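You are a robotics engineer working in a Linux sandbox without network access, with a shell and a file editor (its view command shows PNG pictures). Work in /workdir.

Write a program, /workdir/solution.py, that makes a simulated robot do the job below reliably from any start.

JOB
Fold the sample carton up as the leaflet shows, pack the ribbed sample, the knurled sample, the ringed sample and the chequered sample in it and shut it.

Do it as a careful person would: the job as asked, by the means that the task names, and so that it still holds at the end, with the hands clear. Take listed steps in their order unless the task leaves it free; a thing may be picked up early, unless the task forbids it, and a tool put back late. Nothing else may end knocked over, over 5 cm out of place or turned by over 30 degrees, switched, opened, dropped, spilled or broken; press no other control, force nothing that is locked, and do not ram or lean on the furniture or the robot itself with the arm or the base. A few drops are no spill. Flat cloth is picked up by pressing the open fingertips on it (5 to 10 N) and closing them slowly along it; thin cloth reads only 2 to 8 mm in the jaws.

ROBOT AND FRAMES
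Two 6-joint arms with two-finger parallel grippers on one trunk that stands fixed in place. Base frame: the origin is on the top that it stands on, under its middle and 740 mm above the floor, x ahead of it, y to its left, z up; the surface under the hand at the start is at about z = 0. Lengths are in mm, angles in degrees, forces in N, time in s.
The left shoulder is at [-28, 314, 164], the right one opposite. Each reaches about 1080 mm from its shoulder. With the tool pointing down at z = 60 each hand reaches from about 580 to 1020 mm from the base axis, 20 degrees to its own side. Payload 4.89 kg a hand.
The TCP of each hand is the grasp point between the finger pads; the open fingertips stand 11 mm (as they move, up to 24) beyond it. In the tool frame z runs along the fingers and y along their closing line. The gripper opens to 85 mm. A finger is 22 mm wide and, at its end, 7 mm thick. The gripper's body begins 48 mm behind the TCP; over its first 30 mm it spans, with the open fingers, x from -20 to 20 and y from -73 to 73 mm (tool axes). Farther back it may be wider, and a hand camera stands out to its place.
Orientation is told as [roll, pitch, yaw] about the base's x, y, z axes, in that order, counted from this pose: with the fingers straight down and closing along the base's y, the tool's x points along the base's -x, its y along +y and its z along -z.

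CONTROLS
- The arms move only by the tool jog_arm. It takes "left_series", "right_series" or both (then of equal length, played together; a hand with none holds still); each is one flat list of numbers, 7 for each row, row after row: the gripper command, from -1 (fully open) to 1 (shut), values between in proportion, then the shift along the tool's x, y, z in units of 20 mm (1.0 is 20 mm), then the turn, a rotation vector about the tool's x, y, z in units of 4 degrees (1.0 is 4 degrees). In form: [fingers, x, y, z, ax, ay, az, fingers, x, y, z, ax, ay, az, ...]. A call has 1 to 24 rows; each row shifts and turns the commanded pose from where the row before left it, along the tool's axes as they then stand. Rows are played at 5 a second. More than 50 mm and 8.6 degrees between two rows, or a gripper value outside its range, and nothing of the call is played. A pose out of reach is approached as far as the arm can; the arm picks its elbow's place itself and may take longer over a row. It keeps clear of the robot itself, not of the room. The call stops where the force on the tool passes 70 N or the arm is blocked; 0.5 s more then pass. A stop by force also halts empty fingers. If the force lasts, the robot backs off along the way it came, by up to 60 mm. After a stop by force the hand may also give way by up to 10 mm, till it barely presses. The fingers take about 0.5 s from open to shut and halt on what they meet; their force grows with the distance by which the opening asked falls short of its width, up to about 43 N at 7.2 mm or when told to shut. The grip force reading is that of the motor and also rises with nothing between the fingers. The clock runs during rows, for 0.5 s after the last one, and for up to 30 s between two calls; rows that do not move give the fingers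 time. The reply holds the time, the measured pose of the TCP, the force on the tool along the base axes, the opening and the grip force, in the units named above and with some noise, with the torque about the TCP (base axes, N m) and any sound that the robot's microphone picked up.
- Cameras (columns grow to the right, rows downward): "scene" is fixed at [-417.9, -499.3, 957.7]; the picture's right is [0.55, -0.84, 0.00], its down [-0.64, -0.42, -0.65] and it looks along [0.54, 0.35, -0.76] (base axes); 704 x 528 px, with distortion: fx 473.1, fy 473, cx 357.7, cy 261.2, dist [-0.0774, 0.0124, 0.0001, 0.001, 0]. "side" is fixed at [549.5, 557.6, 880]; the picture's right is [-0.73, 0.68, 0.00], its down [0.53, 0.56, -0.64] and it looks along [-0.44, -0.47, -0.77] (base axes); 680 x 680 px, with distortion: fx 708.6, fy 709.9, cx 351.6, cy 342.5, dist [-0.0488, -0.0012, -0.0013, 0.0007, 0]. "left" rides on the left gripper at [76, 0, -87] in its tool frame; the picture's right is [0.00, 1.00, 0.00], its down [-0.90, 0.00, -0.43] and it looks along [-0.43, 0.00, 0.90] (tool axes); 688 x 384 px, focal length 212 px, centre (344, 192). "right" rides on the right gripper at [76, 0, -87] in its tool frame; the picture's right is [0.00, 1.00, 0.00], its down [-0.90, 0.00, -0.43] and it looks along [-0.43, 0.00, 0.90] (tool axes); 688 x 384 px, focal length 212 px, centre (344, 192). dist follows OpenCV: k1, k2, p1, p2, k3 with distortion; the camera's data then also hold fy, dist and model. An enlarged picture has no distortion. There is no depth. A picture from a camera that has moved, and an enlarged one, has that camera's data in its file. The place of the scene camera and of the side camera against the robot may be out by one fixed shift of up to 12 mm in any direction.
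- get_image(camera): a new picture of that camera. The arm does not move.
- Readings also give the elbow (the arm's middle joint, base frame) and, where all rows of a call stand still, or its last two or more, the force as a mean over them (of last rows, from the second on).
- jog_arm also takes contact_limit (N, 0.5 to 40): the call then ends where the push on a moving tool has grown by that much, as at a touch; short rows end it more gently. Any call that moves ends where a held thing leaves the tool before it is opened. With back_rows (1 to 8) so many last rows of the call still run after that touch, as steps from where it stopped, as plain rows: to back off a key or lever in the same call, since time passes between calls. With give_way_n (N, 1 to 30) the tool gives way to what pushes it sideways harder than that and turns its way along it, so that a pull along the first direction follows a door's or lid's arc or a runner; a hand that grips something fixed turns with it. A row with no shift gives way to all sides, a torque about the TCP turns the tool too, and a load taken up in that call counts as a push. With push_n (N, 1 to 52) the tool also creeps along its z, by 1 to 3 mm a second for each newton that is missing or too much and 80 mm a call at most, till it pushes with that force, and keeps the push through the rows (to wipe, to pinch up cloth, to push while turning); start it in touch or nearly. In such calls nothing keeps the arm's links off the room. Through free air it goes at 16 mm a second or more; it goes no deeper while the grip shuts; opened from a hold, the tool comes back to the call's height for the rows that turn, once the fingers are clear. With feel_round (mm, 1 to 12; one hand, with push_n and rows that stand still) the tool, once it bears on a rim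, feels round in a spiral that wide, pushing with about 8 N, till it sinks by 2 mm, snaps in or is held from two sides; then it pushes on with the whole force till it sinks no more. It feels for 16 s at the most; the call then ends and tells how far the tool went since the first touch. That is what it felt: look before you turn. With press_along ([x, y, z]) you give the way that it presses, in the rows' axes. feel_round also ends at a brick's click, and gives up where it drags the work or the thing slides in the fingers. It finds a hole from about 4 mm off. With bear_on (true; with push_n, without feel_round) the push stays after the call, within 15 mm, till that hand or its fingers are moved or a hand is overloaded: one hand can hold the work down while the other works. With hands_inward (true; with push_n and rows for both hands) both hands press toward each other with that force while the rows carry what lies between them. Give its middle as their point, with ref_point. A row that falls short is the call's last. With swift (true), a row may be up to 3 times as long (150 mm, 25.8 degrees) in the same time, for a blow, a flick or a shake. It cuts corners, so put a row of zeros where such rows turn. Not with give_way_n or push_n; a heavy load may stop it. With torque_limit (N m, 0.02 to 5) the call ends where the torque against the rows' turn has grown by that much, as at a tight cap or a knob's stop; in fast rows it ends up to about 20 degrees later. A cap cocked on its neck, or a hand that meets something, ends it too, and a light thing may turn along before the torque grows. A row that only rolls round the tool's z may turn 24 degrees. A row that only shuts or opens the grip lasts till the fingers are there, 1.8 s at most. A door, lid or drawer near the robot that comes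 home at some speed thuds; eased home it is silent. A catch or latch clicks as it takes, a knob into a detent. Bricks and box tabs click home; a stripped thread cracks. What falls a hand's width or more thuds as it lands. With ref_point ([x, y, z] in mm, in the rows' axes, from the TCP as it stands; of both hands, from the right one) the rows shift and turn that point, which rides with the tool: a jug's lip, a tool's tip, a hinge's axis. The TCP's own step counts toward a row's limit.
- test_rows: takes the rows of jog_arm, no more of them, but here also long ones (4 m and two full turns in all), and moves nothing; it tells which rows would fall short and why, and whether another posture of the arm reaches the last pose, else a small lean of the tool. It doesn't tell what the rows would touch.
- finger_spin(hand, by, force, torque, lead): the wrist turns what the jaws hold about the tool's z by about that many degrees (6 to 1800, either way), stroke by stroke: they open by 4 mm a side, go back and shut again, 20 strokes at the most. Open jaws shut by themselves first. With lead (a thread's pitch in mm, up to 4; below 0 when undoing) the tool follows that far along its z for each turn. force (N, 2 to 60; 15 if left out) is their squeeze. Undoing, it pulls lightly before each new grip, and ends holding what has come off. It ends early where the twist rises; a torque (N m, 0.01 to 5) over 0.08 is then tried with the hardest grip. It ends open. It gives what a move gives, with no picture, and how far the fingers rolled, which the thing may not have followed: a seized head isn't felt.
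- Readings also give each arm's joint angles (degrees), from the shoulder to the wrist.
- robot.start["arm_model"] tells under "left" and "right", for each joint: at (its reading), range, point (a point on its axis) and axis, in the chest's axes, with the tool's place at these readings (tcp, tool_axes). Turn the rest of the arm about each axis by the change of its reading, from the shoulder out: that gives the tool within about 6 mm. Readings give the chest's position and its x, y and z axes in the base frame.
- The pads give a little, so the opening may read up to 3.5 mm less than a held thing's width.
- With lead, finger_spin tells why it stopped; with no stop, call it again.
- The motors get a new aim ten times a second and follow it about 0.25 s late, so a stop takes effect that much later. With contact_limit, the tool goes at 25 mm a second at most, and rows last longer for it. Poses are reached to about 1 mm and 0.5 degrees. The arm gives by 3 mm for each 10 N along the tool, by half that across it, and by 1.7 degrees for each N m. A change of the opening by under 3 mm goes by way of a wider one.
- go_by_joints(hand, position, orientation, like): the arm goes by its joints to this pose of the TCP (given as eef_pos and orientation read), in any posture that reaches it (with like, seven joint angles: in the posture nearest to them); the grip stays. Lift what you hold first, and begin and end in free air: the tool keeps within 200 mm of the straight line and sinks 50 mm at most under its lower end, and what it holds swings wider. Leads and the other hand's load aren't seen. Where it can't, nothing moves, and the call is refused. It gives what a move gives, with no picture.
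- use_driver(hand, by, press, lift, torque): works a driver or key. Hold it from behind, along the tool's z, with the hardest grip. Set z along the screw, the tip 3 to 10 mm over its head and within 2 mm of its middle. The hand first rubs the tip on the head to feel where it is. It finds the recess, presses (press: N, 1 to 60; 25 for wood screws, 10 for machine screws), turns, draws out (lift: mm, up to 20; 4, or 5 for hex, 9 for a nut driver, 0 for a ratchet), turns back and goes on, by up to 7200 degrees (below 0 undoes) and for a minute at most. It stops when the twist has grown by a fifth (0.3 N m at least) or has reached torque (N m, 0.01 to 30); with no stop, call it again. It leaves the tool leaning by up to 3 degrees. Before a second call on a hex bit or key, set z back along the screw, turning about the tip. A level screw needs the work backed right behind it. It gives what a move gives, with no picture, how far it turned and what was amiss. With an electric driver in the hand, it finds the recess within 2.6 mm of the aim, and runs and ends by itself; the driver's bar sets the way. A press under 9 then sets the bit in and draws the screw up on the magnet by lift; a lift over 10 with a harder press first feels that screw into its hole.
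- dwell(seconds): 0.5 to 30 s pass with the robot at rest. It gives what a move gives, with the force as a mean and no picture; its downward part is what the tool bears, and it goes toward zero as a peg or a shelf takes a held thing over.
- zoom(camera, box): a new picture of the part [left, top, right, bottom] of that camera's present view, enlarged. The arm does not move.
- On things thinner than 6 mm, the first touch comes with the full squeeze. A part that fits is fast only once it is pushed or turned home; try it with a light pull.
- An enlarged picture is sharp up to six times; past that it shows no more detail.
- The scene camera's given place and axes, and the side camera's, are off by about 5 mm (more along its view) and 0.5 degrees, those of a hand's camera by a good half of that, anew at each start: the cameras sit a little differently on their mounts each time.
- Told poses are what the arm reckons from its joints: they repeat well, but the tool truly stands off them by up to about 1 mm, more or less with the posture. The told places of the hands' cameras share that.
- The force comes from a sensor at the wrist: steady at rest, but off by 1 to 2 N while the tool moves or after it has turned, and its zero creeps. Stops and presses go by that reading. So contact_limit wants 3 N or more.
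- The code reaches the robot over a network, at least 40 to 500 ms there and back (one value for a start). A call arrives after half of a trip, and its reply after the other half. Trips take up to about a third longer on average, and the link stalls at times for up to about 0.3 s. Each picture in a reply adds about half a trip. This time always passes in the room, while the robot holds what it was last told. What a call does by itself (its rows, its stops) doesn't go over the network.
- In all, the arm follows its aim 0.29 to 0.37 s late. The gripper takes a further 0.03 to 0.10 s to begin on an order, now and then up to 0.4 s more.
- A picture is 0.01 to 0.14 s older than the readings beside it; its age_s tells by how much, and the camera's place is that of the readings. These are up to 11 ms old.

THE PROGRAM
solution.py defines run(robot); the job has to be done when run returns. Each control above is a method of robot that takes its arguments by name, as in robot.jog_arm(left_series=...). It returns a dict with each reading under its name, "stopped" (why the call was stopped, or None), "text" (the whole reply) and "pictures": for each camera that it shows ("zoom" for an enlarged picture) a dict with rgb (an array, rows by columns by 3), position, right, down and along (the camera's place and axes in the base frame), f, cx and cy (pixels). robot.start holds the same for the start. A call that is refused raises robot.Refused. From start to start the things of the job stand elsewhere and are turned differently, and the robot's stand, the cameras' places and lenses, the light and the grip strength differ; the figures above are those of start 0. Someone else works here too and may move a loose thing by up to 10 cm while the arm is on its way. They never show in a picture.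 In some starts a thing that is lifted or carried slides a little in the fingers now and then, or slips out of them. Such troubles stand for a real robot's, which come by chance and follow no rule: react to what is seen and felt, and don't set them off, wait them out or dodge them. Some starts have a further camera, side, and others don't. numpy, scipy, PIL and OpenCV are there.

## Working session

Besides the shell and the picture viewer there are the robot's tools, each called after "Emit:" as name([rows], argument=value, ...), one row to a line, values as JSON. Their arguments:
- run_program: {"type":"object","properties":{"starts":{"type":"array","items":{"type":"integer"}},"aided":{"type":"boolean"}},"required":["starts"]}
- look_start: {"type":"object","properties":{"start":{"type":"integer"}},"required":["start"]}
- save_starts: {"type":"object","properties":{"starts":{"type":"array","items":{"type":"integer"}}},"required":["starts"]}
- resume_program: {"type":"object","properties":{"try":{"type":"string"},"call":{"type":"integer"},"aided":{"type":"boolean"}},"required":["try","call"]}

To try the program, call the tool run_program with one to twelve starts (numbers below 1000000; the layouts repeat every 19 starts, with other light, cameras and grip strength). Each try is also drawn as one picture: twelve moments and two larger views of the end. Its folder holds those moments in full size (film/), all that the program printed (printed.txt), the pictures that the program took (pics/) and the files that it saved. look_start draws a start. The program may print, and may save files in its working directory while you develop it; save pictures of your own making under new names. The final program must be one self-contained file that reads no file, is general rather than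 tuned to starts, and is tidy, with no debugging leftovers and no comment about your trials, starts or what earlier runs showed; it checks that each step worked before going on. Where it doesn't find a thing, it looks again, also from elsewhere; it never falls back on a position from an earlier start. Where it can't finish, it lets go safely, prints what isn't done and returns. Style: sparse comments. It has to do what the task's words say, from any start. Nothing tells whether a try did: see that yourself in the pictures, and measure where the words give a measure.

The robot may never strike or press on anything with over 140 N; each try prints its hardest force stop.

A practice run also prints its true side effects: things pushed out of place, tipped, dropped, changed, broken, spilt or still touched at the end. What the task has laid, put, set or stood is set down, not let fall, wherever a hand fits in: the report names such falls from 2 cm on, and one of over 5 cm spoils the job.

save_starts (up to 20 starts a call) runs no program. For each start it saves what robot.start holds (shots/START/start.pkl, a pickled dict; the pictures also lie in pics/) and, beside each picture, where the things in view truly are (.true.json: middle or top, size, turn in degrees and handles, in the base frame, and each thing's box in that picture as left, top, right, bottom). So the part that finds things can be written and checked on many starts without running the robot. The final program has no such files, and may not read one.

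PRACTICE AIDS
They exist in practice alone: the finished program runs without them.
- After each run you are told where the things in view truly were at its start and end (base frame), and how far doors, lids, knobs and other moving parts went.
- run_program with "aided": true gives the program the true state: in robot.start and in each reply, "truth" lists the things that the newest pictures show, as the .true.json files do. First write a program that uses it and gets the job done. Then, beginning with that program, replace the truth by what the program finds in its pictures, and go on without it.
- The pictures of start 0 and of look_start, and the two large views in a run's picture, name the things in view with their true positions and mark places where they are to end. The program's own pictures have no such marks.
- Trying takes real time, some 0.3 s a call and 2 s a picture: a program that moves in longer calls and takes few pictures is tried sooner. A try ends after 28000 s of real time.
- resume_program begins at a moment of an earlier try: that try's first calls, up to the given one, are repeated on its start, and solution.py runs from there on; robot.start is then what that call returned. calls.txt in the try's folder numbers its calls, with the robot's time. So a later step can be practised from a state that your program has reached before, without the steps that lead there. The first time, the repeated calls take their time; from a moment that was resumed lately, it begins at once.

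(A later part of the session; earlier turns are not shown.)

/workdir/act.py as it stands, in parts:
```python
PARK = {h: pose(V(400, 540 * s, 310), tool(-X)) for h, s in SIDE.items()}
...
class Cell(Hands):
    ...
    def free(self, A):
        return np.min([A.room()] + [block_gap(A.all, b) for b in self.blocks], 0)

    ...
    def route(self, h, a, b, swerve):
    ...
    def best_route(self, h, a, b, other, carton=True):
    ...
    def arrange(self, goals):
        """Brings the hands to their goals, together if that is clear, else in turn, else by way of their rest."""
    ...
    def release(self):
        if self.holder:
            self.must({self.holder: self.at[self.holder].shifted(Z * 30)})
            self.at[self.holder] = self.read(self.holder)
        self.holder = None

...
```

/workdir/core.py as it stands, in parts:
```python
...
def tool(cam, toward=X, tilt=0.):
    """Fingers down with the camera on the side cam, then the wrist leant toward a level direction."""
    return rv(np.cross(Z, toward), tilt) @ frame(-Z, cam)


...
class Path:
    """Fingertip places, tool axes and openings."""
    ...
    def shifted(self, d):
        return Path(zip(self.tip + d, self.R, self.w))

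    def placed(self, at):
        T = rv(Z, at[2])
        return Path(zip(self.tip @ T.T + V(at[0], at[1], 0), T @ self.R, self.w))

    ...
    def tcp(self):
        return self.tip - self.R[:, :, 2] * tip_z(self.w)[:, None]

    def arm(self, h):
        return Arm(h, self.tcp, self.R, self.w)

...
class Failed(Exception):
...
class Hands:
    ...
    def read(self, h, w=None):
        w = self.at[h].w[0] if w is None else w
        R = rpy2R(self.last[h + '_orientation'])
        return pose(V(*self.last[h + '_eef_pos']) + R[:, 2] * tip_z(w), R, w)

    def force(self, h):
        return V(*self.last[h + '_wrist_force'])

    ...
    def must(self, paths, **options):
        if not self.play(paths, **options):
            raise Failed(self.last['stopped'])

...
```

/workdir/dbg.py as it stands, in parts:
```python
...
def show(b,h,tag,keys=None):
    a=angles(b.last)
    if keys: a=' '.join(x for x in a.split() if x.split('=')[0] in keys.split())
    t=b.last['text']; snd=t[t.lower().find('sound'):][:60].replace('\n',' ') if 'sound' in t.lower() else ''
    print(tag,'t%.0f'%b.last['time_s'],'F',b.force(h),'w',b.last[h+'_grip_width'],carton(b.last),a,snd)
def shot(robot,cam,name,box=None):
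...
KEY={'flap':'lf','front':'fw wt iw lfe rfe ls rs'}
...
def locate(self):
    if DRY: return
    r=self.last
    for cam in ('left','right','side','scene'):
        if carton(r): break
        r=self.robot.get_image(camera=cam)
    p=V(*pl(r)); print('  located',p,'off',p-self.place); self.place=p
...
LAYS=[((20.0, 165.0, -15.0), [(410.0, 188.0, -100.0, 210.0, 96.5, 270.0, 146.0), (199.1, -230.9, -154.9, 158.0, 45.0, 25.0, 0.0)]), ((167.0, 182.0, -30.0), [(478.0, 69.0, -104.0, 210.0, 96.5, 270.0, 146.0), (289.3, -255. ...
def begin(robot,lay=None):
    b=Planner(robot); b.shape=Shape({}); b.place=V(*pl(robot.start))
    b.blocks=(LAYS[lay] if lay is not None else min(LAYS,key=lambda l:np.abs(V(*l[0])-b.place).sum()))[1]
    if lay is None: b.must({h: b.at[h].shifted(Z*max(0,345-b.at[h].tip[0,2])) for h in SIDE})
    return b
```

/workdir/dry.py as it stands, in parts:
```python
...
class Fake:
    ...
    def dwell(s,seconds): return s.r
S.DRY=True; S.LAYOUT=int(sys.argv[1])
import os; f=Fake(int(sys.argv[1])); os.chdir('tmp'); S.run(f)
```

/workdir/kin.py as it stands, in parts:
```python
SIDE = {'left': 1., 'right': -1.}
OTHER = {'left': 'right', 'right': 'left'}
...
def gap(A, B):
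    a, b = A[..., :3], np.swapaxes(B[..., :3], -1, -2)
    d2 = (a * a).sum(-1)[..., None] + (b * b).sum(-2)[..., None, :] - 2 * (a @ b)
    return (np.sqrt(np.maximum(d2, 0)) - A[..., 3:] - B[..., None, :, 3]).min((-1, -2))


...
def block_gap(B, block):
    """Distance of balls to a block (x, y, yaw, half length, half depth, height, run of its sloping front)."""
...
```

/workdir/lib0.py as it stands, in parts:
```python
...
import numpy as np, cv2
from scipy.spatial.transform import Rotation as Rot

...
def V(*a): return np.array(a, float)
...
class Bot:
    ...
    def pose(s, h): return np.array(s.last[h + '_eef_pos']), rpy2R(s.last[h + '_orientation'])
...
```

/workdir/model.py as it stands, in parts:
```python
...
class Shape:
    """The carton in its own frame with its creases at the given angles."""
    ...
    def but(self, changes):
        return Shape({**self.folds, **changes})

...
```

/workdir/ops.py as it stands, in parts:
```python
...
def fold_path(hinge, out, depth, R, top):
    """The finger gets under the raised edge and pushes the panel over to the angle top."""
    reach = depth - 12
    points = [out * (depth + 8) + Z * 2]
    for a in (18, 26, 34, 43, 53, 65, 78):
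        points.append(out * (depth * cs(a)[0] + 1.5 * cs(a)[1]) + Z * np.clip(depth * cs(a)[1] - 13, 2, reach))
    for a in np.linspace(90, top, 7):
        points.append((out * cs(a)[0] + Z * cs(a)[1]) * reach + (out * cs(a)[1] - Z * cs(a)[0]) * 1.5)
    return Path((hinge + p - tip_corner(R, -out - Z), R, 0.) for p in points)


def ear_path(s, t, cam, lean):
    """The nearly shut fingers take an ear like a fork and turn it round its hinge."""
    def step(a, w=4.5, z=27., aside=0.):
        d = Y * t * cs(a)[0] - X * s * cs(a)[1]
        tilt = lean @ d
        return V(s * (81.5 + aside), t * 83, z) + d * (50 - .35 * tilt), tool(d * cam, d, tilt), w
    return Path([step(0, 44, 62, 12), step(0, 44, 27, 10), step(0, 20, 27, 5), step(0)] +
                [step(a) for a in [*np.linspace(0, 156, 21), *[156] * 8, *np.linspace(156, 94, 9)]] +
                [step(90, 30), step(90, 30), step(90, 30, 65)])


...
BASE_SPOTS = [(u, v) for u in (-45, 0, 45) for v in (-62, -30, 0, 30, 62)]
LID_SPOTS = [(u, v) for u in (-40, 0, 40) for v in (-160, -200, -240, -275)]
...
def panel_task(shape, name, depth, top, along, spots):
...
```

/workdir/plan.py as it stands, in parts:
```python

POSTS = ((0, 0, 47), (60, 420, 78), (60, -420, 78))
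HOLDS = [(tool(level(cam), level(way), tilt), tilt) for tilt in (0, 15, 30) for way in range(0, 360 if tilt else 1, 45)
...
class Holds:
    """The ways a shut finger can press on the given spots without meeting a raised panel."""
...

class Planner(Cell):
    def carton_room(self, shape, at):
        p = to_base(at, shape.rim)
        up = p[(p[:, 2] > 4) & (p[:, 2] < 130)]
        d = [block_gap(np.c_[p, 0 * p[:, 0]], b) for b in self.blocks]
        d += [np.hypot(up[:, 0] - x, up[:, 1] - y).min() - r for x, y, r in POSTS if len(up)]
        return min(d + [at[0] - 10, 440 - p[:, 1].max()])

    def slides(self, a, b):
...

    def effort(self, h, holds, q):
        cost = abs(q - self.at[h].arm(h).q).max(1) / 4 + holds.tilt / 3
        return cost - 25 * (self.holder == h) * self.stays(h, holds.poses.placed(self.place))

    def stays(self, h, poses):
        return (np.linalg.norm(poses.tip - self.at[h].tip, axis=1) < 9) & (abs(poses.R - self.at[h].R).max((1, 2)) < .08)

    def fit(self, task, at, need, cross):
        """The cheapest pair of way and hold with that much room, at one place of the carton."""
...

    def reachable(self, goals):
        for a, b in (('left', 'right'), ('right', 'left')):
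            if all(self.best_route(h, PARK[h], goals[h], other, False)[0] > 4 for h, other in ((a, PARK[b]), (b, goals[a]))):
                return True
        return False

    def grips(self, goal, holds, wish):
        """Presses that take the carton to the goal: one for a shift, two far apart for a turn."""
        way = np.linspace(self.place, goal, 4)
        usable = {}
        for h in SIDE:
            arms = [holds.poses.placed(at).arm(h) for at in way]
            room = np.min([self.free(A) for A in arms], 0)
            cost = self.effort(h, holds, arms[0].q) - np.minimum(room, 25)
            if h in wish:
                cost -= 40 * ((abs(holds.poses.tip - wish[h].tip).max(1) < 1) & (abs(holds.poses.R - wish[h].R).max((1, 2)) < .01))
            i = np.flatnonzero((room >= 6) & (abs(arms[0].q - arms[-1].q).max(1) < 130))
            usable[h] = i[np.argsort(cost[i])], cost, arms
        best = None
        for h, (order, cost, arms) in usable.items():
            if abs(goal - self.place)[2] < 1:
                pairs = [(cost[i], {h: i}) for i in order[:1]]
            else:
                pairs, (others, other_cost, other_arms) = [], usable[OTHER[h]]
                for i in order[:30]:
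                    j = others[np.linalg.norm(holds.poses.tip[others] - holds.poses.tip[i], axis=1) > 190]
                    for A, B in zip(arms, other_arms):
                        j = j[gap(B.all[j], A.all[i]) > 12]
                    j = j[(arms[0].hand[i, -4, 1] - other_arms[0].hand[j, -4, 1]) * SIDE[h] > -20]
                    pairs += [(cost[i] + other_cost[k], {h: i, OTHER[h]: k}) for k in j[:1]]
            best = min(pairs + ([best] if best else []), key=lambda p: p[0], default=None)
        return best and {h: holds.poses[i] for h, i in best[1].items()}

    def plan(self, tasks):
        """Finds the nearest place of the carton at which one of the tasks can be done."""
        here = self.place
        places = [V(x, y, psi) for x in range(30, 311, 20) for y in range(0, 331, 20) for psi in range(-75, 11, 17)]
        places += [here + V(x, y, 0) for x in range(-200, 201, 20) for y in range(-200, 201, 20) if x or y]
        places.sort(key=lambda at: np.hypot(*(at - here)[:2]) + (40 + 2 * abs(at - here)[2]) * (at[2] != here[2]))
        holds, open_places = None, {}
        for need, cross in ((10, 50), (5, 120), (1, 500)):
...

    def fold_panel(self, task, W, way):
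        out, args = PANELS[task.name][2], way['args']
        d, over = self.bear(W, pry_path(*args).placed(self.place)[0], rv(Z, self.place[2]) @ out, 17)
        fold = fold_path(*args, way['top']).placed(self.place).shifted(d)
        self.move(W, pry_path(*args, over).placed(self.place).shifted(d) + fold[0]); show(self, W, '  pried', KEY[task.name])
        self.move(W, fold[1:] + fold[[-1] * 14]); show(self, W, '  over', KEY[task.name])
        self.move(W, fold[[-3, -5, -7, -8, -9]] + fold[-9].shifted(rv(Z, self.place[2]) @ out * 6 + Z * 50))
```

View /workdir/tmp/v.png

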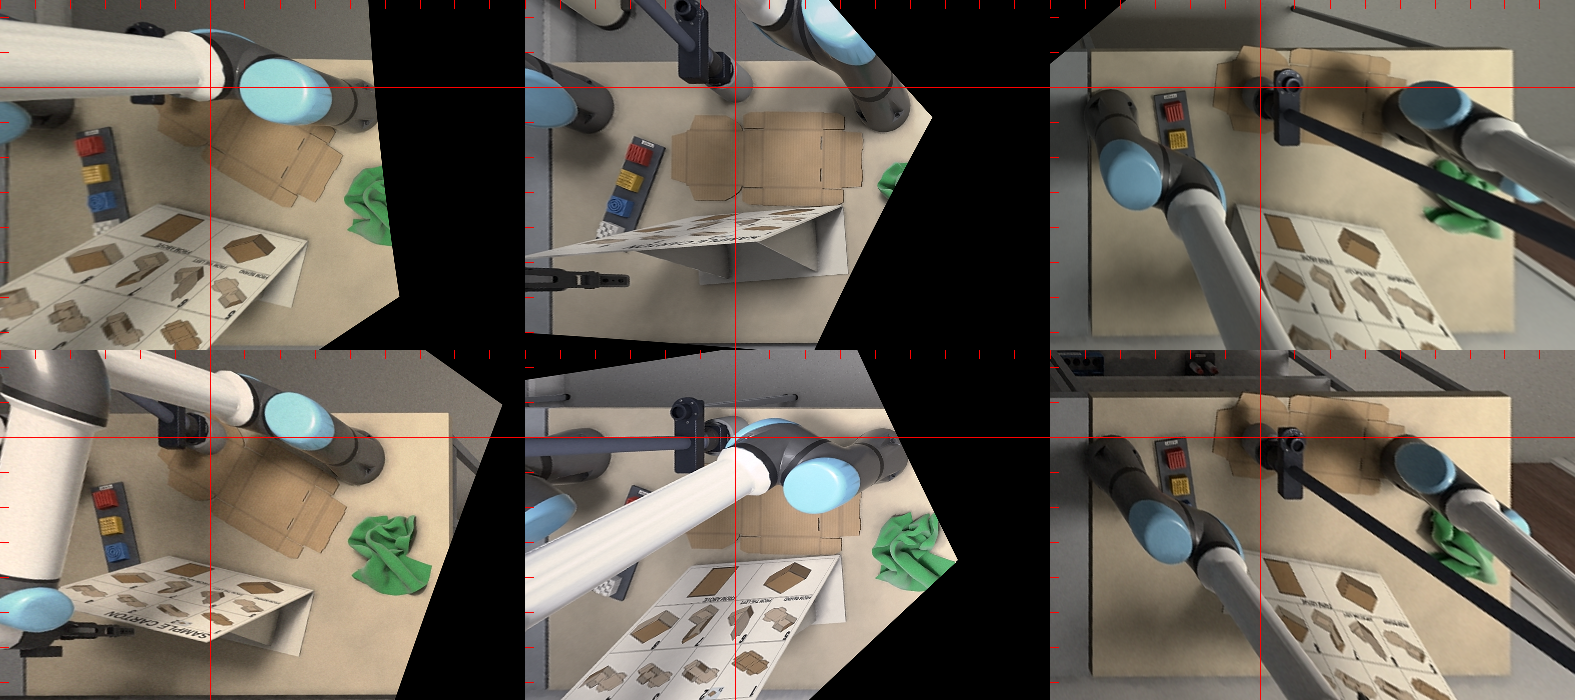

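```bash
cd /workdir && cp plan.py tmp/plan_v1.py && python3 - <<'E'
s=open('plan.py').read()
a=s.index("class Planner"); b=s.index("    def effort(self")
s=s[:a]+'''def pinches(shape):
    """The ways the open fingers can straddle a raised wall to take the carton along."""
    walls = [(X * s * 82.5, Y) for s in (1, -1) if shape.folds.get(('side', s), 0) > 70]
    walls += [(Y * 83, X)] * (shape.folds.get('inner', 0) > 80)
    return Path((p + along * d + Z * 22, tool(along * cam, along, tilt), 34.)
                for p, along in walls for d in (0, 32, -32) for cam in (1, -1) for tilt in (0, 15, -15, 30, -30))


class Planner(Cell):
    def carton_room(self, shape, at):
        """How far the carton, at each of these places, keeps off the things and posts around it."""
        at = np.reshape(at, (-1, 3))
        xy = (shape.rim[:, 0] + 1j * shape.rim[:, 1]) * np.exp(1j * np.radians(at[:, 2:])) + at[:, :1] + 1j * at[:, 1:2]
        z = shape.rim[:, 2]
        balls = np.stack([xy.real, xy.imag, z + 0 * xy.real, 0 * xy.real], -1).astype(np.float32)
        d = [block_gap(balls, b) for b in self.blocks] + [at[:, 0] - 5, 450 - xy.imag.max(1)]
        d += [abs(xy[:, (z > low) & (z < high)] - x - 1j * y).min(1, initial=999) - r for x, y, r, low, high in POSTS]
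        return np.min(d, 0)

    def slides(self, a, b):
        n = 2 + int(max(np.hypot(*(b - a)[:2]) / 10, abs(b - a)[2] / 2))
        room = self.carton_room(self.shape, np.linspace(a, b, n))
        return room.min() >= min(7, room[0] - .5)

    def places(self):
        """The places that the carton can be slid to, nearest first, and the place before each on its way."""
        turns = np.arange(-20, 21) * 7.5 * bool(self.shape.raised)
        steps = np.stack(np.meshgrid(np.arange(-17, 18) * 20, np.arange(-19, 20) * 20, np.unique(turns)), -1).reshape(-1, 3)
        far = np.linalg.norm(steps * (1, 1, 2.5), axis=1)
        grid = self.place + steps[far.argsort()]
        keep = ((grid > (10, -40, -110)) & (grid < (340, 340, 60))).all(1)
        keep[0] = True
        grid, far = grid[keep], np.sort(far)[keep]
        room = self.carton_room(self.shape, grid)
        grid = grid[room >= np.minimum(9, room[0] - .5 + far / 12)]
        a, b = cKDTree(grid / (20, 20, 7.5)).query_pairs(1.8, output_type='ndarray').T
        cost = np.linalg.norm((grid[a] - grid[b]) * (1, 1, 1.5), axis=1)
        far, before = dijkstra(csr_matrix((cost, (a, b)), (len(grid),) * 2), False, 0, True)
        order = far.argsort()[:np.isfinite(far).sum()]
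        return grid, order[np.rint((grid[order, 2] - self.place[2]) / 7.5) % 2 == 0], before

'''+s[b:]
a=s.index("    def reachable(self"); b=s.index("    def fold_panel(self")
s=s[:a]+'''    def reachable(self, goals):
        return any(all(self.best_route(h, PARK[h], goals[h], other, False)[0] > 6 for h, other in ((a, PARK[b]), (b, goals[a])))
                   for a, b in (('left', 'right'), ('right', 'left')))

    def plan(self, tasks):
        """The nearest place of the carton at which one of the tasks can be done, and the way there."""
        tried = self.place[None], [0], None
        for need, cross, most in ((8, 60, 1), (14, 40, 260), (8, 60, 600), (4, 140, 600), (1, 500, 2000)):
            grid, order, before = tried = tried if most == 1 or tried[2] is not None else self.places()
            room = [np.min([self.carton_room(s, grid[order]) for s in t.shapes], 0) for t in tasks]
            fits = np.array(room) > np.where(np.array(order) > 0, 10, 3)
            for k in np.flatnonzero(fits.any(0))[:most]:
                found = [f for f in (self.fit(t, grid[order[k]], need, cross) for t, ok in zip(tasks, fits[:, k]) if ok) if f]
                if found:
                    way = [order[k]]
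                    while way[0]:
                        way.insert(0, before[way[0]])
                    return min(found, key=lambda f: f[0])[1:], grid[way]
        raise Failed('the arms cannot get at the %s' % (tasks[0].name,))

    def straighten(self, way):
        """The same way of the carton in few legs and even steps."""
        out, i = [way[0]], 0
        while i < len(way) - 1:
            j = max(j for j in range(i + 1, len(way)) if j == i + 1 or self.slides(way[i], way[j]))
            n = 1 + int(max(np.hypot(*(way[j] - way[i])[:2]) / 14, abs(way[j] - way[i])[2] / 3))
            out += list(np.linspace(way[i], way[j], n + 1)[1:])
            i = j
        return out

    def grip_for(self, way):
        """The hand and grip that take the carton farthest along its way, and how far."""
        grips = pinches(self.shape) if self.shape.raised else Holds(BASE_SPOTS, [self.shape]).poses
        found = []
        for h in SIDE:
            arms = [grips.placed(at).arm(h) for at in way]
            parked = PARK[OTHER[h]].arm(OTHER[h]).all
            room = np.array([np.minimum(self.free(A), gap(A.all, parked)) for A in arms])
            smooth = abs(np.diff([A.q for A in [arms[0]] + arms], axis=0)).max(2) < 40
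            good = np.cumprod((room > 6) & smooth, 0)
            cost = -99 * good.sum(0) - np.minimum(np.where(good, room, 99).min(0), 25) - 60 * grips.R[:, 2, 2] ** 2
            cost += abs(arms[0].q - self.at[h].arm(h).q).max(1) / 10
            if not self.shape.raised:
                cost += np.linalg.norm(grips.tip[:, :2], axis=1) / 2
            found += [(cost[i], h, grips[i], good[:, i].sum()) for i in cost.argsort()[:6]]
        for _, h, grip, n in sorted(found, key=lambda f: f[0]):
            if n > 1 and self.best_route(h, PARK[h], grip.placed(self.place), PARK[OTHER[h]], False)[0] > 4:
                return h, grip, n
        raise Failed('no hand can move the carton')

    def carry(self, way):
        """Slides the carton over the table: by a wall if one stands, else under a pressing finger."""
        way = self.straighten(way)
        h, grip, n = self.grip_for(way)
        self.release()
        above = grip.shifted(Z * (50 if self.shape.raised else 12))
        self.arrange({h: above.placed(self.place), OTHER[h]: PARK[OTHER[h]]})
        idle = self.force(h)[2]
        if self.shape.raised:
            thick = 10.5 if abs(grip.tip[0, 1] - 83) < 1 else 3
            held = pose(grip.tip[0], grip.R[0], thick - 3)
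            self.must({h: (grip + held[[0, 0, 0]]).placed(self.place)}, step=20)
            print('  pinched', self.last[h + '_grip_width'])
        else:
            grip, held = grip.shifted(Z * 3), grip.shifted(-Z * 6)
            self.must({h: (grip + held[[0, 0, 0]]).placed(self.place)})
        self.must({h: Path(x for at in [*way[:n], way[n - 1]] for x in held.placed(at))})
        print('  slid', self.force(h))
        self.place = way[n - 1]
        self.must({h: (grip[[0, 0]] + above).placed(self.place)})
        self.at[h] = self.read(h)

    def prepare(self, tasks):
        """Places the carton, holds it down and brings the other hand to the start of one of the tasks."""
        for _ in range(8):
            (task, W, way, hold, room), route = self.plan(tasks)
            print('plan', task.name, W, route[-1], 'cost %.0f room %.0f' % (way['cost'], room), len(route), 't %.0f' % self.last['time_s'])
            if len(route) == 1:
                break
            self.carry(route)
            self.locate()
        H, hold = OTHER[W], hold.placed(self.place)
        goals = {W: way['path'][0].placed(self.place)}
        if not (self.holder == H and self.stays(H, hold)[0]):
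            self.release()
            goals[H] = hold.shifted(Z * 1.5)
        self.arrange(goals)
        if H in goals:
            self.hold(H, 40)
        return task, W, way

'''+s[b:]
s=s.replace("POSTS = ((0, 0, 47), (60, 420, 78), (60, -420, 78))","POSTS = ((0, 0, 47, 4, 75), (0, 0, 80, 70, 150), (-25, 0, 55, 150, 400), (60, 420, 78, 4, 400), (60, -420, 78, 4, 400))")
s=s.replace("fold[1:] + fold[[-1] * 14]); show(self, W, '  over', KEY[task.name])","fold[1:] + fold[[-1] * 2]); self.last = self.robot.dwell(seconds=9); show(self, W, '  over', KEY[task.name])")
open('plan.py','w').write(s)
s=open('lib0.py').read().replace("from scipy.spatial.transform","from scipy.sparse import csr_matrix\nfrom scipy.sparse.csgraph import dijkstra\nfrom scipy.spatial import cKDTree\nfrom scipy.spatial.transform"); open('lib0.py','w').write(s)
s=open('act.py').read()
s=s.replace("""        return np.min([A.room()] + [block_gap(A.all, b) for b in self.blocks], 0)""","""        return np.min([A.room(), A.hand[:, 0, 0] + 45] + [block_gap(A.all, b) for b in self.blocks], 0)""")
open('act.py','w').write(s)
s=open('ops.py').read()
s=s.replace("for a in np.linspace(90, top, 7):","for a in np.linspace(90, top, 8):")
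s=s.replace("step(0, 44, 62, 12), step(0, 44, 27, 10), step(0, 20, 27, 5), step(0)]","step(-5, 44, 62, 4), step(-5, 44, 27, 4), step(-4, 20, 27, 2), step(0)]")
open('ops.py','w').write(s)
s=open('dbg.py').read()
s=s.replace("def begin(","BOX={'front':90,'top':90,'inner':90,**{('side',s):90 for s in (1,-1)},**{('ear',s,t):87 for s in (1,-1) for t in (1,-1)}}\ndef begin(")
s=s.replace("snd=t[t.lower().find('sound'):][:60].replace('\\n',' ') if 'sound' in t.lower() else ''","snd=b.last.get('heard','')")
open('dbg.py','w').write(s)
E
cat > e.py <<'E'
def lid_task(shape,name):
    return panel_task(shape,name,43,172,(0,30,-30),LID_SPOTS) if name=='flap' else panel_task(shape,name,43,162,(-232,-208,-256),LID_SPOTS)
def run(robot):
    b=Planner(robot); b.blocks=LAYS[1][1]; b.place=V(212,112,-40); b.shape=Shape(BOX)
    todo=[('wing',1),('wing',-1),'flap']
    while todo:
        task,W,way=b.prepare([lid_task(b.shape,k) for k in todo])
        b.fold_panel(task,W,way); b.shape=b.shape.but({task.name:100}); todo.remove(task.name); show(b,W,'  done',KEY[task.name]); b.locate()
    b.release()
E
sh mk.sh; export OMP_NUM_THREADS=1 OPENBLAS_NUM_THREADS=1; sed -i 's/^S.DRY=True; S.LAYOUT=int(sys.argv\[1\])/S.DRY=True/' dry.py; cat > tmp/dry_up.py <<'E'
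import sys; sys.path.insert(0,'/workdir')
src=open('/workdir/dry.py').read().split("import os; f=Fake")[0]; exec(src)
f=Fake(int(sys.argv[1]))
for h in ('left','right'):
    f.start[h+'_eef_pos']=f.r[h+'_eef_pos']=list(S.PARK[h].tcp[0])
S.run(f)
E
time python3 tmp/dry_up.py 1 | grep -E "plan|ROOM|Fail"
```

```text
plan ('wing', 1) right [212. 112. -40.] cost 0 room 28 1 t 0
plan flap right [212.  92. -40.] cost 15 room 18 2 t 33
plan flap right [212.  92. -40.] cost 15 room 25 1 t 48
plan ('wing', -1) right [212. 112. -10.] cost 0 room 18 5 t 80
plan ('wing', -1) right [212. 112. -10.] cost 0 room 18 1 t 101
real	0m2.961s
user	0m2.524s
sys	0m0.276s
```

```bash
cd /workdir && ls && wc -l *.py && cat mk.sh
```

```text
__pycache__
act.py
chk.py
chk2.py
core.py
dbg.py
dry.py
e.py
kin.py
last.sh
layouts.py
lib0.py
mk.sh
model.py
mont.py
ops.py
pics
plan.py
runs
shots
solution.py
start0
tmp
vis.py
  117 act.py
   20 chk.py
   22 chk2.py
  134 core.py
   30 dbg.py
   26 dry.py
    9 e.py
  120 kin.py
   11 layouts.py
   77 lib0.py
   74 model.py
   12 mont.py
   76 ops.py
  220 plan.py
  857 solution.py
   16 vis.py
 1821 total
cat lib0.py kin.py core.py model.py ops.py act.py plan.py dbg.py e.py > solution.py; python3 -m py_compile solution.py
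```

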